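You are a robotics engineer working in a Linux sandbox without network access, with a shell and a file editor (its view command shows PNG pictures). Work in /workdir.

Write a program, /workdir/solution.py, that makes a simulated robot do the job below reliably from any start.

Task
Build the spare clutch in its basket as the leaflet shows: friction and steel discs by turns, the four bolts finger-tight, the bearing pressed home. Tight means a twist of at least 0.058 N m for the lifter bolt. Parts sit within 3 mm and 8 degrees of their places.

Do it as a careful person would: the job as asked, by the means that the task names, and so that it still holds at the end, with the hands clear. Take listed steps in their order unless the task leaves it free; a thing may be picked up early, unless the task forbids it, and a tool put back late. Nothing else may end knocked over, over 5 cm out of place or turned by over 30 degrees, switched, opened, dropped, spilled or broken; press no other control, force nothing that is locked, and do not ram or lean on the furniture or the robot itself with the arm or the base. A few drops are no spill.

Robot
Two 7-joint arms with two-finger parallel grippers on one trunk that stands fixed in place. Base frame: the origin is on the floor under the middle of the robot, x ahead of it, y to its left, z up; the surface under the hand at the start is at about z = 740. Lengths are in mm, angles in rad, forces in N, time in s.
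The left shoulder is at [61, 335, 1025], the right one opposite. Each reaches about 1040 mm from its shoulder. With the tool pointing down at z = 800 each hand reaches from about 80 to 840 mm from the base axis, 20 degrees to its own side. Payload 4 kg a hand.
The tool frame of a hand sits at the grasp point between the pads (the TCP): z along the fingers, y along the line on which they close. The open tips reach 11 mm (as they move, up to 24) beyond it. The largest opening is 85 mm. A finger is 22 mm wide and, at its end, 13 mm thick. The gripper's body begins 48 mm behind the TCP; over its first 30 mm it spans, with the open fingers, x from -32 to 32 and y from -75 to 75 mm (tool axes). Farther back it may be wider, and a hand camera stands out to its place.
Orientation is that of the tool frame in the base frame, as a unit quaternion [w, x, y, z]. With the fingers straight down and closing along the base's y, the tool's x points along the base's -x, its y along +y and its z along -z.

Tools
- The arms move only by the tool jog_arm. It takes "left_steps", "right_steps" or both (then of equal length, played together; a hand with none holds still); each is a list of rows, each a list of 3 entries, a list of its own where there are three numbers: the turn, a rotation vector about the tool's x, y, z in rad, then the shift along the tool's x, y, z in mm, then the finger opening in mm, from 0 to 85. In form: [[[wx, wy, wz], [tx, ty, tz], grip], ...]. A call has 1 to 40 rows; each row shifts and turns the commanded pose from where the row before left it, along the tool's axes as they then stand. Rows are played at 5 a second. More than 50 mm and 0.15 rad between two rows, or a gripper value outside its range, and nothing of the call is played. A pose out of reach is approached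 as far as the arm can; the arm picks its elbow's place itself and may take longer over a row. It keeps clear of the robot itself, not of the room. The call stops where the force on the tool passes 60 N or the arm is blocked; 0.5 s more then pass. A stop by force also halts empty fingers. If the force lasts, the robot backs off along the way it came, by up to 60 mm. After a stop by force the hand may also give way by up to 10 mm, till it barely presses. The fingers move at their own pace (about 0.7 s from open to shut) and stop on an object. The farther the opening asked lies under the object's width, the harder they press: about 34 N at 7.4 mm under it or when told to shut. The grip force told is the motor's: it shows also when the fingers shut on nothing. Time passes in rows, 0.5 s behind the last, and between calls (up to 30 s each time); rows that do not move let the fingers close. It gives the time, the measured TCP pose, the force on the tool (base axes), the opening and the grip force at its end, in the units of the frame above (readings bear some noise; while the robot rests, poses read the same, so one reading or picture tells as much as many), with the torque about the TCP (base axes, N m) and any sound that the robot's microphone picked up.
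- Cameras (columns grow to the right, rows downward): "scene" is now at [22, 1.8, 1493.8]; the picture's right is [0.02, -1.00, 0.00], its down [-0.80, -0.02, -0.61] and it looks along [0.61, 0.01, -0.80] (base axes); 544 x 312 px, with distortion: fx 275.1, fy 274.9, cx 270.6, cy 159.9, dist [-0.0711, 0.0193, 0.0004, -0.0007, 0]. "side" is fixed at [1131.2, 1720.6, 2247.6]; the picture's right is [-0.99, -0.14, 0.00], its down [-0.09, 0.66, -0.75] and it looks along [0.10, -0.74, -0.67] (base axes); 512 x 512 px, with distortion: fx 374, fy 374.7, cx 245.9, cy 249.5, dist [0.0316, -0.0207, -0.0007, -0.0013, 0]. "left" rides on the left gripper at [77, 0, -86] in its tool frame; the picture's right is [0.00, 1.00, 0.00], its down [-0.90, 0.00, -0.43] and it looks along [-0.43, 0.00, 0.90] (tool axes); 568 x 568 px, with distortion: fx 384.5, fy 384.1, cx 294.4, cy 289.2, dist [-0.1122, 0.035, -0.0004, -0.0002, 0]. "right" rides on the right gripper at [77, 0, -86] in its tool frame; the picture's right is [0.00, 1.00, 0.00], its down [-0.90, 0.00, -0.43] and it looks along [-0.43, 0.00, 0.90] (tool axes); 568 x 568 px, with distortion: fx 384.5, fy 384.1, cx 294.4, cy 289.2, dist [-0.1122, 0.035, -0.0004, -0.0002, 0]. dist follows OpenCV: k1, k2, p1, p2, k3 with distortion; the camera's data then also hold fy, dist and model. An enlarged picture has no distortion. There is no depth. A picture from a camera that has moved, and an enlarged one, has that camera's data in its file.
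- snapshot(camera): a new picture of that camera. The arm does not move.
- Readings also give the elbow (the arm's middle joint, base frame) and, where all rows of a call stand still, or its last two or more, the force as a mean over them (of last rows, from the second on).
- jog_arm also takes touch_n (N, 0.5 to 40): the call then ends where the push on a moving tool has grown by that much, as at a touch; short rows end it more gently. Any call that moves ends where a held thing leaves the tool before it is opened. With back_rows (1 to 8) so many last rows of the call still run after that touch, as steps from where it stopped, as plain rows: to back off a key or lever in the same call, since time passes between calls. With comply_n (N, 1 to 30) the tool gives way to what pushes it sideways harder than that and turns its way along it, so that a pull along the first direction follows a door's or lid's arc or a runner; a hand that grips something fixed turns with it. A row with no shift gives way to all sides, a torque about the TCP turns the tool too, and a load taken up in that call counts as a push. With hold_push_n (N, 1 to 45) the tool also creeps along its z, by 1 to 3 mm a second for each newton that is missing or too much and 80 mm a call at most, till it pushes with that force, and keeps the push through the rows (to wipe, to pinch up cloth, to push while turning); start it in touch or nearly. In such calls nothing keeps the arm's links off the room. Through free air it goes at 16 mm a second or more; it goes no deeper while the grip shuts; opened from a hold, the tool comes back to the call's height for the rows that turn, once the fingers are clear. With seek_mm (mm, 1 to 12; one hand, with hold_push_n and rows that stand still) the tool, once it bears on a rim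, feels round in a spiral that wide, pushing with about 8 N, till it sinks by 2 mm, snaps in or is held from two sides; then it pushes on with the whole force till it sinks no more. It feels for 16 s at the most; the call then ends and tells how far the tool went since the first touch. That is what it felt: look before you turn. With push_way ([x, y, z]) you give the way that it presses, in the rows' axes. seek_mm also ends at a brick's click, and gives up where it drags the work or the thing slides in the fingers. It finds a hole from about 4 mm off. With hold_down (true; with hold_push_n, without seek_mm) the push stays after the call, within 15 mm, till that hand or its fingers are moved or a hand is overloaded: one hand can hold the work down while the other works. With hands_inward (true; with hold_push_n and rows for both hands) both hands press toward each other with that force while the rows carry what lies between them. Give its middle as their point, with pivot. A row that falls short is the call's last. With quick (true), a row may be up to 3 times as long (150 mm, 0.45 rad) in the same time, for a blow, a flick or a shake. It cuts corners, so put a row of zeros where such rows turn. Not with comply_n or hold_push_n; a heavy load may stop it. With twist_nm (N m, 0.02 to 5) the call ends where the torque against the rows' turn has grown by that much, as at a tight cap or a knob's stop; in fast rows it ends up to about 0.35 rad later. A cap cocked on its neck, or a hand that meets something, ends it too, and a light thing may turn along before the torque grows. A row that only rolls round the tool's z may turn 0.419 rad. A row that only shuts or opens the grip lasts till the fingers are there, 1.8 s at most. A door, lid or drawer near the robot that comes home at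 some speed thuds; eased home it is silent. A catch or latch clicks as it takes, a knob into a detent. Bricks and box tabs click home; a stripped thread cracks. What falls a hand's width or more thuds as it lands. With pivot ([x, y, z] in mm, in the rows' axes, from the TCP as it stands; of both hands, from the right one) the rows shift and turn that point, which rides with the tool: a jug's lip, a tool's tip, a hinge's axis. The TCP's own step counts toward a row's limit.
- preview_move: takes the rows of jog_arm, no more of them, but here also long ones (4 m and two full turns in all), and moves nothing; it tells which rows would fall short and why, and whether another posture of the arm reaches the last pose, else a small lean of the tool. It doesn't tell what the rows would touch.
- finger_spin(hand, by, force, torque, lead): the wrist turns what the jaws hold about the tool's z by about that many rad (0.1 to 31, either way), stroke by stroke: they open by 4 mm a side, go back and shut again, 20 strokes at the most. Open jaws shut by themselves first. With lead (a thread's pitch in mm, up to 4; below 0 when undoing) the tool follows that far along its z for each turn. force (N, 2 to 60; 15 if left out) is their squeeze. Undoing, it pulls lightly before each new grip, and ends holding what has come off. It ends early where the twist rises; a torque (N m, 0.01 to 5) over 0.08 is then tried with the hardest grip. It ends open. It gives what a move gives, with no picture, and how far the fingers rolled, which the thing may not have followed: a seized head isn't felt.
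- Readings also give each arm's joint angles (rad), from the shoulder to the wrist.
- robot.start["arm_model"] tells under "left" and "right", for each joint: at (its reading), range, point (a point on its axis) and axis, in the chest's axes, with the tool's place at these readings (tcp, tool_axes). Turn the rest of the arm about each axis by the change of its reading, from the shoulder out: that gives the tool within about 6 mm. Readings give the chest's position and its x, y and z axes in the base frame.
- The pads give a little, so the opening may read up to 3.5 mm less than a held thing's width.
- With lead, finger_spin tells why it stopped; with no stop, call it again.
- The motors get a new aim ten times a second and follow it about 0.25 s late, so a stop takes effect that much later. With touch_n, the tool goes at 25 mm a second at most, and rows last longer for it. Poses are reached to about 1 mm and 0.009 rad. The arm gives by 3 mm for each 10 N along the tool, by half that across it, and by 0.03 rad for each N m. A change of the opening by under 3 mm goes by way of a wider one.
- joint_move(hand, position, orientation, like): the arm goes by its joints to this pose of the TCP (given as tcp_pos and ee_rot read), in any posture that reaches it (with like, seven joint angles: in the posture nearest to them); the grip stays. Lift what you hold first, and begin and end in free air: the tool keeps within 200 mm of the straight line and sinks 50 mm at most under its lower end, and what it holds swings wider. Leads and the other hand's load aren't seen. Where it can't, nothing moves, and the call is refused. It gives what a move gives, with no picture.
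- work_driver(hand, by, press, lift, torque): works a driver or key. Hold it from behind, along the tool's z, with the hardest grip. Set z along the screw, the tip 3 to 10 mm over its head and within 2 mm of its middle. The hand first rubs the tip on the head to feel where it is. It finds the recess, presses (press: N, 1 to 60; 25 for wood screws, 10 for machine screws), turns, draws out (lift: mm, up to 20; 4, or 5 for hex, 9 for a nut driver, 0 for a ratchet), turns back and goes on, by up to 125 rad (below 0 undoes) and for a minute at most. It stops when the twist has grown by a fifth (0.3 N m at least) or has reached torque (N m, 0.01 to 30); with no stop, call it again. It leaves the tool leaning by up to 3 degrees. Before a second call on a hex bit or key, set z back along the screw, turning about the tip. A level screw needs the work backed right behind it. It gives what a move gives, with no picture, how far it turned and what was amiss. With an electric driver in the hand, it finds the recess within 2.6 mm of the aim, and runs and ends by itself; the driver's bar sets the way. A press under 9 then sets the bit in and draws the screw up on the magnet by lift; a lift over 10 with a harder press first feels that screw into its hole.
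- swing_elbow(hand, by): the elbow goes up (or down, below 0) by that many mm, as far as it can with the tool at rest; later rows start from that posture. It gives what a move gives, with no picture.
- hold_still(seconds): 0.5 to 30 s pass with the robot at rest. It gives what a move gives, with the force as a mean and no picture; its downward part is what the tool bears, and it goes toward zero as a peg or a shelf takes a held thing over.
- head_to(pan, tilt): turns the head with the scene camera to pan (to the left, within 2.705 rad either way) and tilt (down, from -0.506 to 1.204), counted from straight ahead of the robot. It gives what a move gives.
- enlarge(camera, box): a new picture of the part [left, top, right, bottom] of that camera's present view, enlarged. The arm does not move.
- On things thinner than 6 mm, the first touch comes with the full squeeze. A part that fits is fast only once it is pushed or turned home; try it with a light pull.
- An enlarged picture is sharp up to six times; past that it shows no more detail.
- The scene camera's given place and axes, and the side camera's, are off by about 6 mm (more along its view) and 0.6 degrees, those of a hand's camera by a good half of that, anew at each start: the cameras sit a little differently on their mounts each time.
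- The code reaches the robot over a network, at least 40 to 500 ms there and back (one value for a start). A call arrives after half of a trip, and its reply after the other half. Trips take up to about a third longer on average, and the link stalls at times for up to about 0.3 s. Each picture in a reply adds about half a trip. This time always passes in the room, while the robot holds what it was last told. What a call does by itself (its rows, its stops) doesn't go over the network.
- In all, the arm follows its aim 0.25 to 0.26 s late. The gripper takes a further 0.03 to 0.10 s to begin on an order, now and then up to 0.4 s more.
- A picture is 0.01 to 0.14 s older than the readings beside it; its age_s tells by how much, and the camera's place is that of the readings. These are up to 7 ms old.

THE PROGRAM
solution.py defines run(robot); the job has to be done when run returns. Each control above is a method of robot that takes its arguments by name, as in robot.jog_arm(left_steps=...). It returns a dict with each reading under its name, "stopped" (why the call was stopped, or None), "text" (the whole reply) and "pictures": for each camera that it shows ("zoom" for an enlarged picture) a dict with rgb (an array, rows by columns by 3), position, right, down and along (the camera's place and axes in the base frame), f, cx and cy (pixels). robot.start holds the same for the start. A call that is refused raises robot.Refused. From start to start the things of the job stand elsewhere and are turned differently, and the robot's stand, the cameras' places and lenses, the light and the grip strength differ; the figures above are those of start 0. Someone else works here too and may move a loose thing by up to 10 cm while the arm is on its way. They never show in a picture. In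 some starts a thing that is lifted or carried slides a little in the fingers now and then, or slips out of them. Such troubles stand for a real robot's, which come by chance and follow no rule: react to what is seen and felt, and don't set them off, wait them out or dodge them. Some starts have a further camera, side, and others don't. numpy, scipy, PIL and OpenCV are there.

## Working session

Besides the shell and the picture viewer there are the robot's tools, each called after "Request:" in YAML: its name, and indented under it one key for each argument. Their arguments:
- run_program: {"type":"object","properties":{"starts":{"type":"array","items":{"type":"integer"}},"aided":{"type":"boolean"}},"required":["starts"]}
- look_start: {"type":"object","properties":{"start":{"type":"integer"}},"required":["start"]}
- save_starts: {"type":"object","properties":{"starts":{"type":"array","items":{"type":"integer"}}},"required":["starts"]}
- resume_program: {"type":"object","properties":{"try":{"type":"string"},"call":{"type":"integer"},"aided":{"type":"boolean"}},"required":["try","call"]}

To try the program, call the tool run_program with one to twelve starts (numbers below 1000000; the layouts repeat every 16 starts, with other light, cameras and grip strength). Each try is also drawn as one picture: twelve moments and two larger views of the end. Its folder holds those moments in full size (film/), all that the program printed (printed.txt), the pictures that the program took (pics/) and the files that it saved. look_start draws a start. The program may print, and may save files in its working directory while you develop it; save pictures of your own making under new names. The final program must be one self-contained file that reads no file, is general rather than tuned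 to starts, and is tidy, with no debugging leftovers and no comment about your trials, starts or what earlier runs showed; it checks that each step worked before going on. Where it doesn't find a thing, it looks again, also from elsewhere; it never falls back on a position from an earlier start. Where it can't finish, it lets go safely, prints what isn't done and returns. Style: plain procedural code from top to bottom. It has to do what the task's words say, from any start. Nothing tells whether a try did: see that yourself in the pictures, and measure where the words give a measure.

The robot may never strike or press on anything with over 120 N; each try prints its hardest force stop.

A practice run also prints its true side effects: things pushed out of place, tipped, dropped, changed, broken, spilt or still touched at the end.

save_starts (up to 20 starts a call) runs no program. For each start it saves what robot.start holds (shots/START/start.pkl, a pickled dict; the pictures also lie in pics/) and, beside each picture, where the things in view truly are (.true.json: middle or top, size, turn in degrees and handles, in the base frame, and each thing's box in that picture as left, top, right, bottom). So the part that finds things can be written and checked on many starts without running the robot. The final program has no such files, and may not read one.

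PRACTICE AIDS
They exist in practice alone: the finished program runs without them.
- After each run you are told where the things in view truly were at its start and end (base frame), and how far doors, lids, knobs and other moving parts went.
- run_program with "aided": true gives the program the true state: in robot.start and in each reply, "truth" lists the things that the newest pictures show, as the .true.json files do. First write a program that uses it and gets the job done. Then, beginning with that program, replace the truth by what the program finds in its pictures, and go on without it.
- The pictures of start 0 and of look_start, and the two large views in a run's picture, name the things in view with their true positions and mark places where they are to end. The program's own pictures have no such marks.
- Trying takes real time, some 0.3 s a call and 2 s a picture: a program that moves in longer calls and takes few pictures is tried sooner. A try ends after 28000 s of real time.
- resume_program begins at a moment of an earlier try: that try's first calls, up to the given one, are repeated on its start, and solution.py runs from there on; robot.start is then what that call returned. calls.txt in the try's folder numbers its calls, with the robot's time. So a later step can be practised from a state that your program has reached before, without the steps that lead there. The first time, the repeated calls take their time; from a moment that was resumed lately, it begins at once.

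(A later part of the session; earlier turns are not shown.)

Request:
run_program:
  starts: [1,2,3,4,5,6,8,10,12,13,14,15]
  aided: true

```text
start 1: the program ran to its end; ended at 1670 s after 486 calls; force stops 0; side effects: none; picture: runs/018_start1/film.png
truly, at the start (base frame, mm): four-post plate middle [561.0, -162.0, 760.0], turned -104.0 degrees; friction disc middle [749.0, 392.0, 753.0], turned -68.0 degrees; plain steel disc middle [567.0, 373.0, 753.0], turned -91.0 degrees; friction disc middle [735.0, 245.0, 753.0], turned -62.0 degrees; plain steel disc middle [565.0, 250.0, 753.0], turned -90.0 degrees; friction disc middle [735.0, 100.0, 753.0], turned -56.0 degrees; clutch centre middle [713.0, -61.0, 752.0], turned 170.0 degrees; lifter plate middle [743.0, -257.0, 744.0], turned 119.0 degrees; clutch spring middle [873.0, -366.0, 756.0], turned 41.0 degrees; clutch spring middle [473.0, -41.0, 756.0], turned -124.0 degrees; clutch spring middle [699.0, -376.0, 756.0], turned -153.0 degrees; clutch spring middle [524.0, -364.0, 756.0], turned -82.0 degrees; lifter bolt middle [557.0, -458.0, 751.0], turned 62.0 degrees; lifter bolt middle [651.0, -379.0, 751.0], turned 42.0 degrees; lifter bolt middle [724.0, -165.0, 751.0], turned 8.0 degrees; lifter bolt middle [648.0, -158.0, 751.0], turned -150.0 degrees
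truly, at the end (base frame, mm): four-post plate middle [585.0, 70.0, 798.0], turned -90.0 degrees; friction disc middle [585.0, 70.0, 793.0], turned -134.0 degrees; plain steel disc middle [585.0, 69.0, 791.0], turned -88.0 degrees; friction disc middle [585.0, 70.0, 789.0], turned -44.0 degrees; plain steel disc middle [585.0, 69.0, 786.0], turned -104.0 degrees; friction disc middle [585.0, 70.0, 784.0], turned -44.0 degrees; clutch centre middle [585.0, 70.0, 796.0], turned 180.0 degrees; lifter plate middle [585.0, 70.0, 819.0], turned -179.0 degrees; clutch spring middle [604.0, 50.0, 804.0], turned 68.0 degrees; clutch spring middle [604.0, 88.0, 804.0], turned -153.0 degrees; clutch spring middle [566.0, 51.0, 804.0], turned -72.0 degrees; clutch spring middle [566.0, 89.0, 804.0], turned 4.0 degrees; lifter bolt middle [604.0, 51.0, 822.0], turned 152.0 degrees; lifter bolt middle [565.0, 51.0, 822.0], turned 134.0 degrees; lifter bolt middle [566.0, 89.0, 822.0], turned 103.0 degrees; lifter bolt middle [604.0, 89.0, 822.0], turned -17.0 degrees
1666 The clutch is built.

start 2: the program ran to its end; ended at 2027 s after 565 calls; force stops 0; side effects: none; picture: runs/018_start2/film.png
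truly, at the start (base frame, mm): four-post plate middle [432.0, -104.0, 760.0], turned -82.0 degrees; friction disc middle [585.0, 390.0, 753.0], turned -68.0 degrees; plain steel disc middle [417.0, 386.0, 753.0], turned -96.0 degrees; friction disc middle [585.0, 245.0, 753.0], turned -62.0 degrees; plain steel disc middle [416.0, 251.0, 753.0], turned -89.0 degrees; friction disc middle [585.0, 100.0, 753.0], turned -56.0 degrees; clutch centre middle [575.0, -96.0, 752.0], turned -108.0 degrees; lifter plate middle [506.0, -428.0, 744.0], turned 48.0 degrees; clutch spring middle [510.0, -193.0, 756.0], turned 86.0 degrees; clutch spring middle [379.0, -250.0, 756.0], turned 124.0 degrees; clutch spring middle [327.0, 1.0, 756.0], turned -59.0 degrees; clutch spring middle [634.0, -267.0, 756.0], turned 81.0 degrees; lifter bolt middle [319.0, -176.0, 751.0], turned 85.0 degrees; lifter bolt middle [376.0, -291.0, 751.0], turned -175.0 degrees; lifter bolt middle [460.0, -212.0, 751.0], turned 1.0 degrees; lifter bolt middle [547.0, -189.0, 751.0], turned -154.0 degrees
truly, at the end (base frame, mm): four-post plate middle [435.0, 70.0, 798.0], turned -91.0 degrees; friction disc middle [436.0, 70.0, 793.0], turned -45.0 degrees; plain steel disc middle [435.0, 69.0, 791.0], turned -96.0 degrees; friction disc middle [436.0, 70.0, 789.0], turned -135.0 degrees; plain steel disc middle [436.0, 70.0, 786.0], turned -104.0 degrees; friction disc middle [435.0, 70.0, 784.0], turned -45.0 degrees; clutch centre middle [435.0, 70.0, 796.0], turned -91.0 degrees; lifter plate middle [434.0, 70.0, 819.0], turned 89.0 degrees; clutch spring middle [416.0, 90.0, 804.0], turned 117.0 degrees; clutch spring middle [416.0, 51.0, 804.0], turned 124.0 degrees; clutch spring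 middle [454.0, 89.0, 804.0], turned -44.0 degrees; clutch spring middle [454.0, 51.0, 804.0], turned 97.0 degrees; lifter bolt middle [454.0, 51.0, 822.0], turned 130.0 degrees; lifter bolt middle [416.0, 89.0, 822.0], turned -104.0 degrees; lifter bolt middle [454.0, 89.0, 822.0], turned 145.0 degrees; lifter bolt middle [416.0, 51.0, 822.0], turned -95.0 degrees
541 Trying again: the clutch centre is not where it was.
2022 The clutch is built.

start 3: the program ran to its end; ended at 1285 s after 520 calls; force stops 0; side effects: none; picture: runs/018_start3/film.png
truly, at the start (base frame, mm): four-post plate middle [445.0, -157.0, 760.0], turned -56.0 degrees; friction disc middle [635.0, 340.0, 753.0], turned -68.0 degrees; plain steel disc middle [491.0, 386.0, 747.0], turned -90.0 degrees; friction disc middle [635.0, 195.0, 753.0], turned -62.0 degrees; plain steel disc middle [474.0, 182.0, 753.0], turned -86.0 degrees; friction disc middle [635.0, 50.0, 753.0], turned -56.0 degrees; clutch centre middle [628.0, -113.0, 752.0], turned 86.0 degrees; lifter plate middle [743.0, -248.0, 744.0], turned -112.0 degrees; clutch spring middle [639.0, -370.0, 756.0], turned -140.0 degrees; clutch spring middle [765.0, -344.0, 756.0], turned 60.0 degrees; clutch spring middle [521.0, -308.0, 756.0], turned -38.0 degrees; clutch spring middle [509.0, -440.0, 756.0], turned 41.0 degrees; lifter bolt middle [460.0, -429.0, 751.0], turned -45.0 degrees; lifter bolt middle [387.0, -499.0, 751.0], turned -97.0 degrees; lifter bolt middle [560.0, -435.0, 751.0], turned 0.0 degrees; lifter bolt middle [636.0, -427.0, 751.0], turned -99.0 degrees
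truly, at the end (base frame, mm): four-post plate middle [485.0, 20.0, 798.0], turned 2.0 degrees; friction disc middle [485.0, 20.0, 793.0], turned -135.0 degrees; plain steel disc middle [484.0, 19.0, 791.0], turned -150.0 degrees; friction disc middle [484.0, 20.0, 789.0], turned -45.0 degrees; plain steel disc middle [485.0, 21.0, 787.0], turned -87.0 degrees; friction disc middle [485.0, 20.0, 784.0], turned -44.0 degrees; clutch centre middle [485.0, 20.0, 796.0], turned 91.0 degrees; lifter plate middle [484.0, 20.0, 820.0], turned -89.0 degrees; clutch spring middle [465.0, 39.0, 804.0], turned -139.0 degrees; clutch spring middle [504.0, 2.0, 804.0], turned 106.0 degrees; clutch spring middle [503.0, 40.0, 804.0], turned -8.0 degrees; clutch spring middle [466.0, 0.0, 804.0], turned 90.0 degrees; lifter bolt middle [503.0, 40.0, 827.0], turned 2.0 degrees; lifter bolt middle [379.0, -509.0, 746.0], turned -55.0 degrees; lifter bolt middle [465.0, 39.0, 828.0], turned 63.0 degrees; lifter bolt middle [466.0, 0.0, 828.0], turned -59.0 degrees
829 Trying again: the fingers hold 0 mm instead of 10 mm.
835 Trying again: no hand can get at the bolt.
871 Trying again: no hand can get at the bolt.
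1032 Trying again: the bolt is not where it was.
1054 Trying again: the fingers hold 0 mm instead of 10 mm.
1279 Stopped: no bolt is to be seen. Not done: bolts set, bolts tight, bearing pressed home.

start 4: the program ran to its end; ended at 2652 s after 849 calls; force stops 0; side effects: none; picture: runs/018_start4/film.png
truly, at the start (base frame, mm): four-post plate middle [493.0, -112.0, 760.0], turned 176.0 degrees; friction disc middle [685.0, 340.0, 753.0], turned -68.0 degrees; plain steel disc middle [488.0, 337.0, 753.0], turned -93.0 degrees; friction disc middle [685.0, 195.0, 753.0], turned -62.0 degrees; plain steel disc middle [510.0, 178.0, 753.0], turned -95.0 degrees; friction disc middle [685.0, 50.0, 753.0], turned -56.0 degrees; clutch centre middle [641.0, -120.0, 752.0], turned -86.0 degrees; lifter plate middle [782.0, -290.0, 744.0], turned -76.0 degrees; clutch spring middle [560.0, -266.0, 756.0], turned -162.0 degrees; clutch spring middle [457.0, -416.0, 756.0], turned 165.0 degrees; clutch spring middle [722.0, -121.0, 756.0], turned 6.0 degrees; clutch spring middle [598.0, -227.0, 756.0], turned -171.0 degrees; lifter bolt middle [436.0, -219.0, 751.0], turned -113.0 degrees; lifter bolt middle [509.0, -469.0, 751.0], turned 98.0 degrees; lifter bolt middle [507.0, -317.0, 751.0], turned -46.0 degrees; lifter bolt middle [526.0, -217.0, 751.0], turned 157.0 degrees
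truly, at the end (base frame, mm): four-post plate middle [535.0, 20.0, 798.0], turned 180.0 degrees; friction disc middle [534.0, 20.0, 793.0], turned -135.0 degrees; plain steel disc middle [534.0, 20.0, 791.0], turned -123.0 degrees; friction disc middle [535.0, 20.0, 789.0], turned -45.0 degrees; plain steel disc middle [534.0, 21.0, 787.0], turned -99.0 degrees; friction disc middle [535.0, 20.0, 784.0], turned -45.0 degrees; clutch centre middle [535.0, 20.0, 796.0], turned -90.0 degrees; lifter plate middle [535.0, 20.0, 820.0], turned -90.0 degrees; clutch spring middle [554.0, 39.0, 804.0], turned -1.0 degrees; clutch spring middle [516.0, 39.0, 804.0], turned -172.0 degrees; orange ball bearing middle [711.0, -337.0, 744.0], turned 10.0 degrees
406 Trying again: the left arm was stopped on its way (stopped (left hand): the held thing left the tool; the commanded pose is now the measured one).
764 Trying again: the right arm was stopped on its way (stopped (right hand): the held thing left the tool; the commanded pose is now the measured one).
2400 Trying again: there is no clear way for the left arm.
2648 Stopped: no bolt is to be seen. Not done: bolts set, bolts tight, bearing pressed home.

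start 5: the program ran to its end; ended at 1802 s after 476 calls; force stops 0; side effects: none; picture: runs/018_start5/film.png
truly, at the start (base frame, mm): four-post plate middle [498.0, -115.0, 760.0], turned 37.0 degrees; friction disc middle [703.0, 401.0, 753.0], turned -73.0 degrees; plain steel disc middle [523.0, 413.0, 753.0], turned -95.0 degrees; friction disc middle [685.0, 245.0, 753.0], turned -62.0 degrees; plain steel disc middle [511.0, 232.0, 753.0], turned -97.0 degrees; friction disc middle [685.0, 100.0, 753.0], turned -56.0 degrees; clutch centre middle [675.0, -65.0, 752.0], turned -105.0 degrees; lifter plate middle [854.0, -238.0, 744.0], turned 71.0 degrees; clutch spring middle [443.0, -12.0, 756.0], turned -64.0 degrees; clutch spring middle [644.0, -277.0, 756.0], turned 172.0 degrees; clutch spring middle [574.0, -247.0, 756.0], turned 126.0 degrees; clutch spring middle [674.0, -183.0, 756.0], turned -163.0 degrees; lifter bolt middle [662.0, -333.0, 751.0], turned -98.0 degrees; lifter bolt middle [478.0, -362.0, 751.0], turned 169.0 degrees; lifter bolt middle [537.0, -234.0, 751.0], turned -65.0 degrees; lifter bolt middle [689.0, -386.0, 751.0], turned -59.0 degrees
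truly, at the end (base frame, mm): four-post plate middle [535.0, 70.0, 798.0], turned 90.0 degrees; friction disc middle [535.0, 70.0, 793.0], turned -136.0 degrees; plain steel disc middle [535.0, 70.0, 791.0], turned -94.0 degrees; friction disc middle [535.0, 70.0, 789.0], turned -45.0 degrees; plain steel disc middle [535.0, 70.0, 786.0], turned -115.0 degrees; friction disc middle [535.0, 70.0, 784.0], turned -46.0 degrees; clutch centre middle [535.0, 70.0, 796.0], turned -89.0 degrees; lifter plate middle [534.0, 71.0, 819.0], turned 89.0 degrees; clutch spring middle [554.0, 90.0, 804.0], turned -31.0 degrees; clutch spring middle [516.0, 90.0, 804.0], turned -139.0 degrees; clutch spring middle [516.0, 52.0, 804.0], turned 160.0 degrees; clutch spring middle [554.0, 52.0, 804.0], turned -132.0 degrees; lifter bolt middle [516.0, 90.0, 822.0], turned 11.0 degrees; lifter bolt middle [516.0, 51.0, 822.0], turned -84.0 degrees; lifter bolt middle [554.0, 89.0, 822.0], turned 110.0 degrees; lifter bolt middle [554.0, 51.0, 822.0], turned 29.0 degrees
1797 The clutch is built.

start 6: the program ran to its end; ended at 1366 s after 524 calls; force stops 0; side effects: none; picture: runs/018_start6/film.png
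truly, at the start (base frame, mm): four-post plate middle [572.0, -211.0, 760.0], turned 72.0 degrees; friction disc middle [735.0, 290.0, 753.0], turned -68.0 degrees; plain steel disc middle [564.0, 301.0, 753.0], turned -88.0 degrees; friction disc middle [735.0, 145.0, 753.0], turned -62.0 degrees; plain steel disc middle [536.0, 119.0, 748.0], turned -90.0 degrees; friction disc middle [735.0, 0.0, 753.0], turned -56.0 degrees; clutch centre middle [739.0, -179.0, 752.0], turned -111.0 degrees; lifter plate middle [695.0, -301.0, 744.0], turned -146.0 degrees; clutch spring middle [556.0, -518.0, 756.0], turned -115.0 degrees; clutch spring middle [476.0, -109.0, 756.0], turned 9.0 degrees; clutch spring middle [684.0, -462.0, 756.0], turned -70.0 degrees; clutch spring middle [567.0, -334.0, 756.0], turned -152.0 degrees; lifter bolt middle [510.0, -369.0, 751.0], turned -64.0 degrees; lifter bolt middle [618.0, -316.0, 751.0], turned 7.0 degrees; lifter bolt middle [684.0, -366.0, 751.0], turned 22.0 degrees; lifter bolt middle [705.0, -326.0, 750.0], turned -77.0 degrees
truly, at the end (base frame, mm): four-post plate middle [585.0, -30.0, 798.0], turned 91.0 degrees; friction disc middle [585.0, -30.0, 793.0], turned -45.0 degrees; plain steel disc middle [585.0, -31.0, 791.0], turned -87.0 degrees; friction disc middle [585.0, -30.0, 789.0], turned -45.0 degrees; plain steel disc middle [585.0, -31.0, 787.0], turned -47.0 degrees; friction disc middle [586.0, -31.0, 784.0], turned -45.0 degrees; clutch centre middle [585.0, -30.0, 796.0], turned -89.0 degrees; lifter plate middle [585.0, -30.0, 820.0], turned -89.0 degrees; clutch spring middle [603.0, -11.0, 804.0], turned 47.0 degrees; clutch spring middle [565.0, -11.0, 804.0], turned -152.0 degrees;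 lifter bolt middle [604.0, -11.0, 828.0], turned 60.0 degrees; lifter bolt middle [745.0, -389.0, 751.0], turned -78.0 degrees; lifter bolt middle [709.0, -330.0, 747.0], turned -132.0 degrees; orange ball bearing middle [936.0, -365.0, 744.0], turned 124.0 degrees
796 Trying again: no hand can get at the bolt.
835 Trying again: the fingers hold 0 mm instead of 10 mm.
840 Trying again: no hand can get at the bolt.
859 Trying again: no hand can get at the bolt.
1014 Trying again: the bolt is not where it was.
1039 Trying again: the fingers hold 6 mm instead of 10 mm.
1051 Trying again: the bolt is not where it was.
1109 Trying again: no hand can get at the bolt.
1362 Stopped: no bolt is to be seen. Not done: bolts set, bolts tight, bearing pressed home.

start 8: the program ran to its end; ended at 1240 s after 520 calls; force stops 0; side effects: none; picture: runs/018_start8/film.png
truly, at the start (base frame, mm): four-post plate middle [586.0, -110.0, 760.0], turned -101.0 degrees; friction disc middle [772.0, 393.0, 753.0], turned -68.0 degrees; plain steel disc middle [619.0, 436.0, 749.0], turned -91.0 degrees; friction disc middle [785.0, 245.0, 753.0], turned -62.0 degrees; plain steel disc middle [617.0, 253.0, 753.0], turned -92.0 degrees; friction disc middle [785.0, 100.0, 753.0], turned -56.0 degrees; clutch centre middle [720.0, -85.0, 752.0], turned -85.0 degrees; lifter plate middle [922.0, -230.0, 744.0], turned -77.0 degrees; clutch spring middle [748.0, -346.0, 756.0], turned -151.0 degrees; clutch spring middle [644.0, -420.0, 756.0], turned -59.0 degrees; clutch spring middle [531.0, 49.0, 756.0], turned 141.0 degrees; clutch spring middle [697.0, -222.0, 756.0], turned -148.0 degrees; lifter bolt middle [607.0, -225.0, 751.0], turned 0.0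 degrees; lifter bolt middle [751.0, -216.0, 751.0], turned 155.0 degrees; lifter bolt middle [539.0, -275.0, 751.0], turned 17.0 degrees; lifter bolt middle [627.0, -376.0, 751.0], turned 67.0 degrees
truly, at the end (base frame, mm): four-post plate middle [635.0, 70.0, 798.0], turned -88.0 degrees; friction disc middle [635.0, 70.0, 789.0], turned -90.0 degrees; plain steel disc middle [635.0, 70.0, 791.0], turned -104.0 degrees; friction disc middle [635.0, 70.0, 793.0], turned -45.0 degrees; plain steel disc middle [634.0, 70.0, 787.0], turned -95.0 degrees; friction disc middle [635.0, 70.0, 784.0], turned -45.0 degrees; clutch centre middle [635.0, 70.0, 796.0], turned -88.0 degrees; lifter plate middle [635.0, 70.0, 820.0], turned -88.0 degrees; clutch spring middle [616.0, 51.0, 804.0], turned -92.0 degrees; clutch spring middle [653.0, 91.0, 804.0], turned 159.0 degrees; clutch spring middle [615.0, 89.0, 804.0], turned -101.0 degrees; lifter bolt middle [638.0, -8.0, 750.0], turned 3.0 degrees; lifter bolt middle [653.0, 90.0, 828.0], turned -175.0 degrees; lifter bolt middle [616.0, 50.0, 828.0], turned 61.0 degrees; orange ball bearing middle [768.0, -264.0, 744.0], turned -125.0 degrees
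332 Trying again: the left arm was stopped on its way (stopped (left hand): the held thing left the tool; the commanded pose is now the measured one).
467 Trying again: the left arm was stopped on its way (stopped (left hand): the held thing left the tool; the commanded pose is now the measured one).
874 Trying again: the fingers hold 0 mm instead of 10 mm.
933 Trying again: the right arm was stopped on its way (stopped (right hand): the held thing left the tool; the commanded pose is now the measured one).
1237 Stopped: no bolt is to be seen. Not done: bolts set, bolts tight, bearing pressed home.

start 10: the program ran to its end; ended at 1047 s after 462 calls; force stops 0; side effects: none; picture: runs/018_start10/film.png
truly, at the start (base frame, mm): four-post plate middle [353.0, -110.0, 760.0], turned -87.0 degrees; friction disc middle [497.0, 422.0, 751.0], turned -63.0 degrees; plain steel disc middle [285.0, 403.0, 753.0], turned -86.0 degrees; friction disc middle [485.0, 245.0, 753.0], turned -62.0 degrees; plain steel disc middle [313.0, 219.0, 753.0], turned -89.0 degrees; friction disc middle [485.0, 100.0, 753.0], turned -56.0 degrees; clutch centre middle [488.0, -103.0, 752.0], turned -1.0 degrees; lifter plate middle [636.0, -212.0, 744.0], turned 146.0 degrees; clutch spring middle [250.0, -227.0, 756.0], turned -98.0 degrees; clutch spring middle [570.0, -251.0, 756.0], turned 9.0 degrees; clutch spring middle [287.0, -370.0, 756.0], turned 127.0 degrees; clutch spring middle [235.0, 94.0, 756.0], turned 152.0 degrees; lifter bolt middle [351.0, -292.0, 751.0], turned 124.0 degrees; lifter bolt middle [359.0, -241.0, 751.0], turned -139.0 degrees; lifter bolt middle [315.0, -221.0, 751.0], turned 48.0 degrees; orange ball bearing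 middle [418.0, -238.0, 744.0], turned -67.0 degrees
truly, at the end (base frame, mm): four-post plate middle [335.0, 69.0, 798.0], turned -89.0 degrees; friction disc middle [335.0, 70.0, 793.0], turned -135.0 degrees; plain steel disc middle [335.0, 70.0, 791.0], turned -129.0 degrees; friction disc middle [334.0, 70.0, 789.0], turned -135.0 degrees; plain steel disc middle [335.0, 70.0, 787.0], turned -84.0 degrees; friction disc middle [335.0, 69.0, 784.0], turned -45.0 degrees; clutch centre middle [335.0, 70.0, 796.0], turned 1.0 degrees; lifter plate middle [335.0, 70.0, 820.0], turned -180.0 degrees; lifter bolt middle [336.0, -282.0, 747.0], turned -54.0 degrees; orange ball bearing middle [418.0, -238.0, 744.0], turned -67.0 degrees
785 Trying again: the fingers hold 0 mm instead of 10 mm.
807 Trying again: no hand can get at the bolt.
829 Trying again: no hand can get at the bolt.
1044 Stopped: no bolt is to be seen. Not done: bolts set, bolts tight, bearing pressed home.

start 12: the program ran to its end; ended at 1284 s after 474 calls; force stops 0; side effects: none; picture: runs/018_start12/film.png
truly, at the start (base frame, mm): four-post plate middle [496.0, -165.0, 760.0], turned -99.0 degrees; friction disc middle [673.0, 335.0, 751.0], turned -68.0 degrees; plain steel disc middle [524.0, 272.0, 753.0], turned -89.0 degrees; friction disc middle [685.0, 145.0, 753.0], turned -62.0 degrees; plain steel disc middle [516.0, 136.0, 753.0], turned -90.0 degrees; friction disc middle [685.0, 0.0, 753.0], turned -56.0 degrees; clutch centre middle [662.0, -193.0, 752.0], turned -89.0 degrees; lifter plate middle [709.0, -437.0, 744.0], turned -144.0 degrees; clutch spring middle [520.0, -306.0, 756.0], turned 18.0 degrees; clutch spring middle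 [488.0, -459.0, 756.0], turned -171.0 degrees; clutch spring middle [758.0, -270.0, 756.0], turned -109.0 degrees; clutch spring middle [614.0, -502.0, 756.0], turned -149.0 degrees; lifter bolt middle [578.0, -243.0, 751.0], turned 174.0 degrees; lifter bolt middle [470.0, -272.0, 751.0], turned -164.0 degrees; lifter bolt middle [599.0, -366.0, 751.0], turned -171.0 degrees; lifter bolt middle [595.0, -415.0, 757.0], turned -90.0 degrees
truly, at the end (base frame, mm): four-post plate middle [535.0, -30.0, 798.0], turned -90.0 degrees; friction disc middle [535.0, -30.0, 793.0], turned -90.0 degrees; plain steel disc middle [534.0, -30.0, 791.0], turned -90.0 degrees; friction disc middle [535.0, -30.0, 789.0], turned -46.0 degrees; plain steel disc middle [534.0, -29.0, 787.0], turned -92.0 degrees; friction disc middle [535.0, -30.0, 784.0], turned -45.0 degrees; clutch centre middle [535.0, -30.0, 796.0], turned -90.0 degrees; lifter plate middle [535.0, -29.0, 820.0], turned -90.0 degrees; clutch spring middle [554.0, -10.0, 804.0], turned -106.0 degrees; lifter bolt middle [566.0, -249.0, 747.0], turned 99.0 degrees; orange ball bearing middle [714.0, -335.0, 744.0], turned -122.0 degrees
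752 Trying again: the fingers hold 0 mm instead of 10 mm.
808 Trying again: no hand can get at the bolt.
900 Trying again: no hand can get at the bolt.
940 Trying again: no hand can get at the bolt.
984 Trying again: no hand can get at the bolt.
1011 Trying again: the bolt is not where it was.
1026 Trying again: no hand can get at the bolt.
1114 Looking from elsewhere: the right arm was stopped on its way (stopped (right hand): the arm was blocked; the commanded pose is now the measured one).
1116 Looking from elsewhere: the right arm was stopped on its way (stopped (right hand): the arm was blocked; the commanded pose is now the measured one).
1278 Stopped: no bolt is to be seen. Not done: bolts set, bolts tight, bearing pressed home.

start 13: the program ran to its end; ended at 2105 s after 915 calls; force stops 0; side effects: none; picture: runs/018_start13/film.png
truly, at the start (base frame, mm): four-post plate middle [473.0, -112.0, 760.0], turned 15.0 degrees; friction disc middle [700.0, 395.0, 753.0], turned -68.0 degrees; plain steel disc middle [514.0, 388.0, 753.0], turned -82.0 degrees; friction disc middle [685.0, 245.0, 753.0], turned -62.0 degrees; plain steel disc middle [522.0, 249.0, 753.0], turned -87.0 degrees; friction disc middle [685.0, 100.0, 753.0], turned -56.0 degrees; clutch centre middle [691.0, -73.0, 752.0], turned -103.0 degrees; lifter plate middle [687.0, -261.0, 744.0], turned 20.0 degrees; clutch spring middle [481.0, -254.0, 756.0], turned 151.0 degrees; clutch spring middle [575.0, -209.0, 756.0], turned 165.0 degrees; clutch spring middle [501.0, -213.0, 756.0], turned -66.0 degrees; clutch spring middle [582.0, -440.0, 756.0], turned 30.0 degrees; lifter bolt middle [519.0, -410.0, 751.0], turned -53.0 degrees; lifter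 bolt middle [457.0, -360.0, 751.0], turned 177.0 degrees; lifter bolt middle [616.0, -287.0, 751.0], turned 115.0 degrees; lifter bolt middle [685.0, -182.0, 751.0], turned 36.0 degrees
truly, at the end (base frame, mm): four-post plate middle [535.0, 70.0, 798.0], turned 1.0 degrees; friction disc middle [535.0, 69.0, 793.0], turned -135.0 degrees; plain steel disc middle [535.0, 69.0, 791.0], turned -81.0 degrees; friction disc middle [535.0, 69.0, 789.0], turned -45.0 degrees; plain steel disc middle [535.0, 70.0, 787.0], turned -101.0 degrees; friction disc middle [534.0, 70.0, 784.0], turned -45.0 degrees; clutch centre middle [535.0, 70.0, 796.0], turned -89.0 degrees; lifter plate middle [687.0, -261.0, 744.0], turned 20.0 degrees; clutch spring middle [516.0, 51.0, 804.0], turned 168.0 degrees; clutch spring middle [554.0, 89.0, 804.0], turned -136.0 degrees; clutch spring middle [516.0, 88.0, 804.0], turned -77.0 degrees; clutch spring middle [582.0, -440.0, 756.0], turned 30.0 degrees; lifter bolt middle [457.0, -360.0, 751.0], turned 177.0 degrees; lifter bolt middle [685.0, -182.0, 751.0], turned 36.0 degrees; orange ball bearing middle [680.0, -410.0, 744.0], turned 149.0 degrees
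1239 Looking from elsewhere: there is no clear way for the left arm.
1823 Trying again: the fingers have met something.
1834 Trying again: the fingers have met something.
1847 Trying again: the fingers have met something.
2100 Stopped: no spring is to be seen. Not done: springs set, lifter plate set, bolts set, bolts tight, bearing pressed home.

start 14: the program ran to its end; ended at 754 s after 270 calls; force stops 0; side effects: none; picture: runs/018_start14/film.png
truly, at the start (base frame, mm): four-post plate middle [524.0, -152.0, 760.0], turned -72.0 degrees; friction disc middle [685.0, 340.0, 753.0], turned -68.0 degrees; plain steel disc middle [523.0, 375.0, 752.0], turned -90.0 degrees; friction disc middle [685.0, 195.0, 753.0], turned -62.0 degrees; plain steel disc middle [517.0, 245.0, 753.0], turned -84.0 degrees; friction disc middle [685.0, 50.0, 753.0], turned -56.0 degrees; clutch centre middle [683.0, -117.0, 752.0], turned -100.0 degrees; lifter plate middle [725.0, -254.0, 744.0], turned 78.0 degrees; clutch spring middle [616.0, -253.0, 756.0], turned 40.0 degrees; clutch spring middle [594.0, -472.0, 756.0], turned 109.0 degrees; clutch spring middle [818.0, -360.0, 756.0], turned 144.0 degrees; clutch spring middle [531.0, -411.0, 756.0], turned 73.0 degrees; lifter bolt middle [505.0, -337.0, 751.0], turned -126.0 degrees; lifter bolt middle [537.0, -304.0, 751.0], turned -160.0 degrees; lifter bolt middle [555.0, -365.0, 757.0], turned -90.0 degrees; lifter bolt middle [741.0, -393.0, 751.0], turned 65.0 degrees
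truly, at the end (base frame, mm): four-post plate middle [535.0, 20.0, 798.0], turned -89.0 degrees; friction disc middle [685.0, 340.0, 753.0], turned -68.0 degrees; plain steel disc middle [535.0, 21.0, 801.0], turned -156.0 degrees; friction disc middle [685.0, 195.0, 753.0], turned -62.0 degrees; plain steel disc middle [542.0, 66.0, 797.0], turned -79.0 degrees; friction disc middle [535.0, 21.0, 784.0], turned -45.0 degrees; clutch centre middle [683.0, -117.0, 752.0], turned -100.0 degrees; lifter plate middle [725.0, -254.0, 744.0], turned 78.0 degrees; clutch spring middle [616.0, -253.0, 756.0], turned 40.0 degrees; clutch spring middle [818.0, -360.0, 756.0], turned 144.0 degrees; clutch spring middle [531.0, -411.0, 756.0], turned 73.0 degrees; lifter bolt middle [505.0, -337.0, 751.0], turned -126.0 degrees; lifter bolt middle [537.0, -304.0, 751.0], turned -160.0 degrees; lifter bolt middle [555.0, -365.0, 757.0], turned -90.0 degrees; orange ball bearing middle [792.0, -282.0, 744.0], turned 16.0 degrees
291 Trying again: the steel disc has slipped.
748 Stopped: the steel disc could not be put in. Not done: discs stacked, clutch centre set, springs set, lifter plate set, bolts set, bolts tight, bearing pressed home.

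start 15: the program ran to its end; ended at 1895 s after 539 calls; force stops 0; side effects: none; picture: runs/018_start15/film.png
truly, at the start (base frame, mm): four-post plate middle [455.0, -130.0, 760.0], turned -104.0 degrees; friction disc middle [659.0, 417.0, 750.0], turned -75.0 degrees; plain steel disc middle [467.0, 436.0, 749.0], turned -96.0 degrees; friction disc middle [618.0, 245.0, 753.0], turned -61.0 degrees; plain steel disc middle [457.0, 235.0, 753.0], turned -92.0 degrees; friction disc middle [635.0, 100.0, 753.0], turned -56.0 degrees; clutch centre middle [643.0, -68.0, 752.0], turned -75.0 degrees; lifter plate middle [663.0, -309.0, 744.0], turned 101.0 degrees; clutch spring middle [448.0, -42.0, 756.0], turned 176.0 degrees; clutch spring middle [661.0, -382.0, 756.0], turned -150.0 degrees; clutch spring middle [697.0, -169.0, 756.0], turned -130.0 degrees; clutch spring middle [765.0, -206.0, 756.0], turned 119.0 degrees; lifter bolt middle [473.0, -223.0, 751.0], turned -43.0 degrees; lifter bolt middle [438.0, -392.0, 751.0], turned 79.0 degrees; lifter bolt middle [603.0, -233.0, 751.0], turned 48.0 degrees; lifter bolt middle [550.0, -334.0, 756.0], turned -162.0 degrees
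truly, at the end (base frame, mm): four-post plate middle [485.0, 70.0, 798.0], turned -91.0 degrees; friction disc middle [485.0, 70.0, 793.0], turned -135.0 degrees; plain steel disc middle [484.0, 70.0, 791.0], turned 173.0 degrees; friction disc middle [485.0, 70.0, 789.0], turned -45.0 degrees; plain steel disc middle [485.0, 70.0, 786.0], turned -79.0 degrees; friction disc middle [485.0, 70.0, 784.0], turned -45.0 degrees; clutch centre middle [485.0, 70.0, 796.0], turned -91.0 degrees; lifter plate middle [484.0, 71.0, 819.0], turned 179.0 degrees; clutch spring middle [504.0, 89.0, 804.0], turned 168.0 degrees; clutch spring middle [504.0, 51.0, 804.0], turned -69.0 degrees; clutch spring middle [466.0, 90.0, 804.0], turned -94.0 degrees; clutch spring middle [465.0, 52.0, 804.0], turned -162.0 degrees; lifter bolt middle [504.0, 89.0, 822.0], turned 74.0 degrees; lifter bolt middle [466.0, 90.0, 822.0], turned 148.0 degrees; lifter bolt middle [503.0, 51.0, 822.0], turned 134.0 degrees; lifter bolt middle [465.0, 52.0, 822.0], turned -86.0 degrees
929 Trying again: no hand can get at the bolt.
1891 The clutch is built.
```

```bash
cd /workdir; ls; ls src tools runs | head -80; wc -l src/*.py
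```

```text
__pycache__
out
pics
runs
shots
solution.py
src
start0
tools
runs:
002_start1
003_start0
004_start0
005_start0
006_start0
007_start0
008_start0
008_start1
009_start0
010_start0
011_start0
012_start0
013_start0
014_start0
014_start1
014_start10
014_start12
014_start13
014_start14
014_start15
014_start2
014_start3
014_start5
014_start6
014_start8
015_start0
015_start10
015_start3
016_start3
017_start3
018_start1
018_start10
018_start12
018_start13
018_start14
018_start15
018_start2
018_start3
018_start4
018_start5
018_start6
018_start8

src:
10_head.py
20_shapes.py
25_parts.py
30_vision.py
40_arm.py
50_look.py
55_find.py
60_grasp.py
70_job.py

tools:
base.py
build.sh
collect.py
dbg.py
devtail.py
fake.py
geo.py
hdr.py
kin.py
layouts.py
lg.sh
mont.py
resume.sh
sv.py
tile.py
   84 src/10_head.py
   91 src/20_shapes.py
  121 src/25_parts.py
  162 src/30_vision.py
  266 src/40_arm.py
  129 src/50_look.py
  172 src/55_find.py
  223 src/60_grasp.py
  208 src/70_job.py
 1456 total
```

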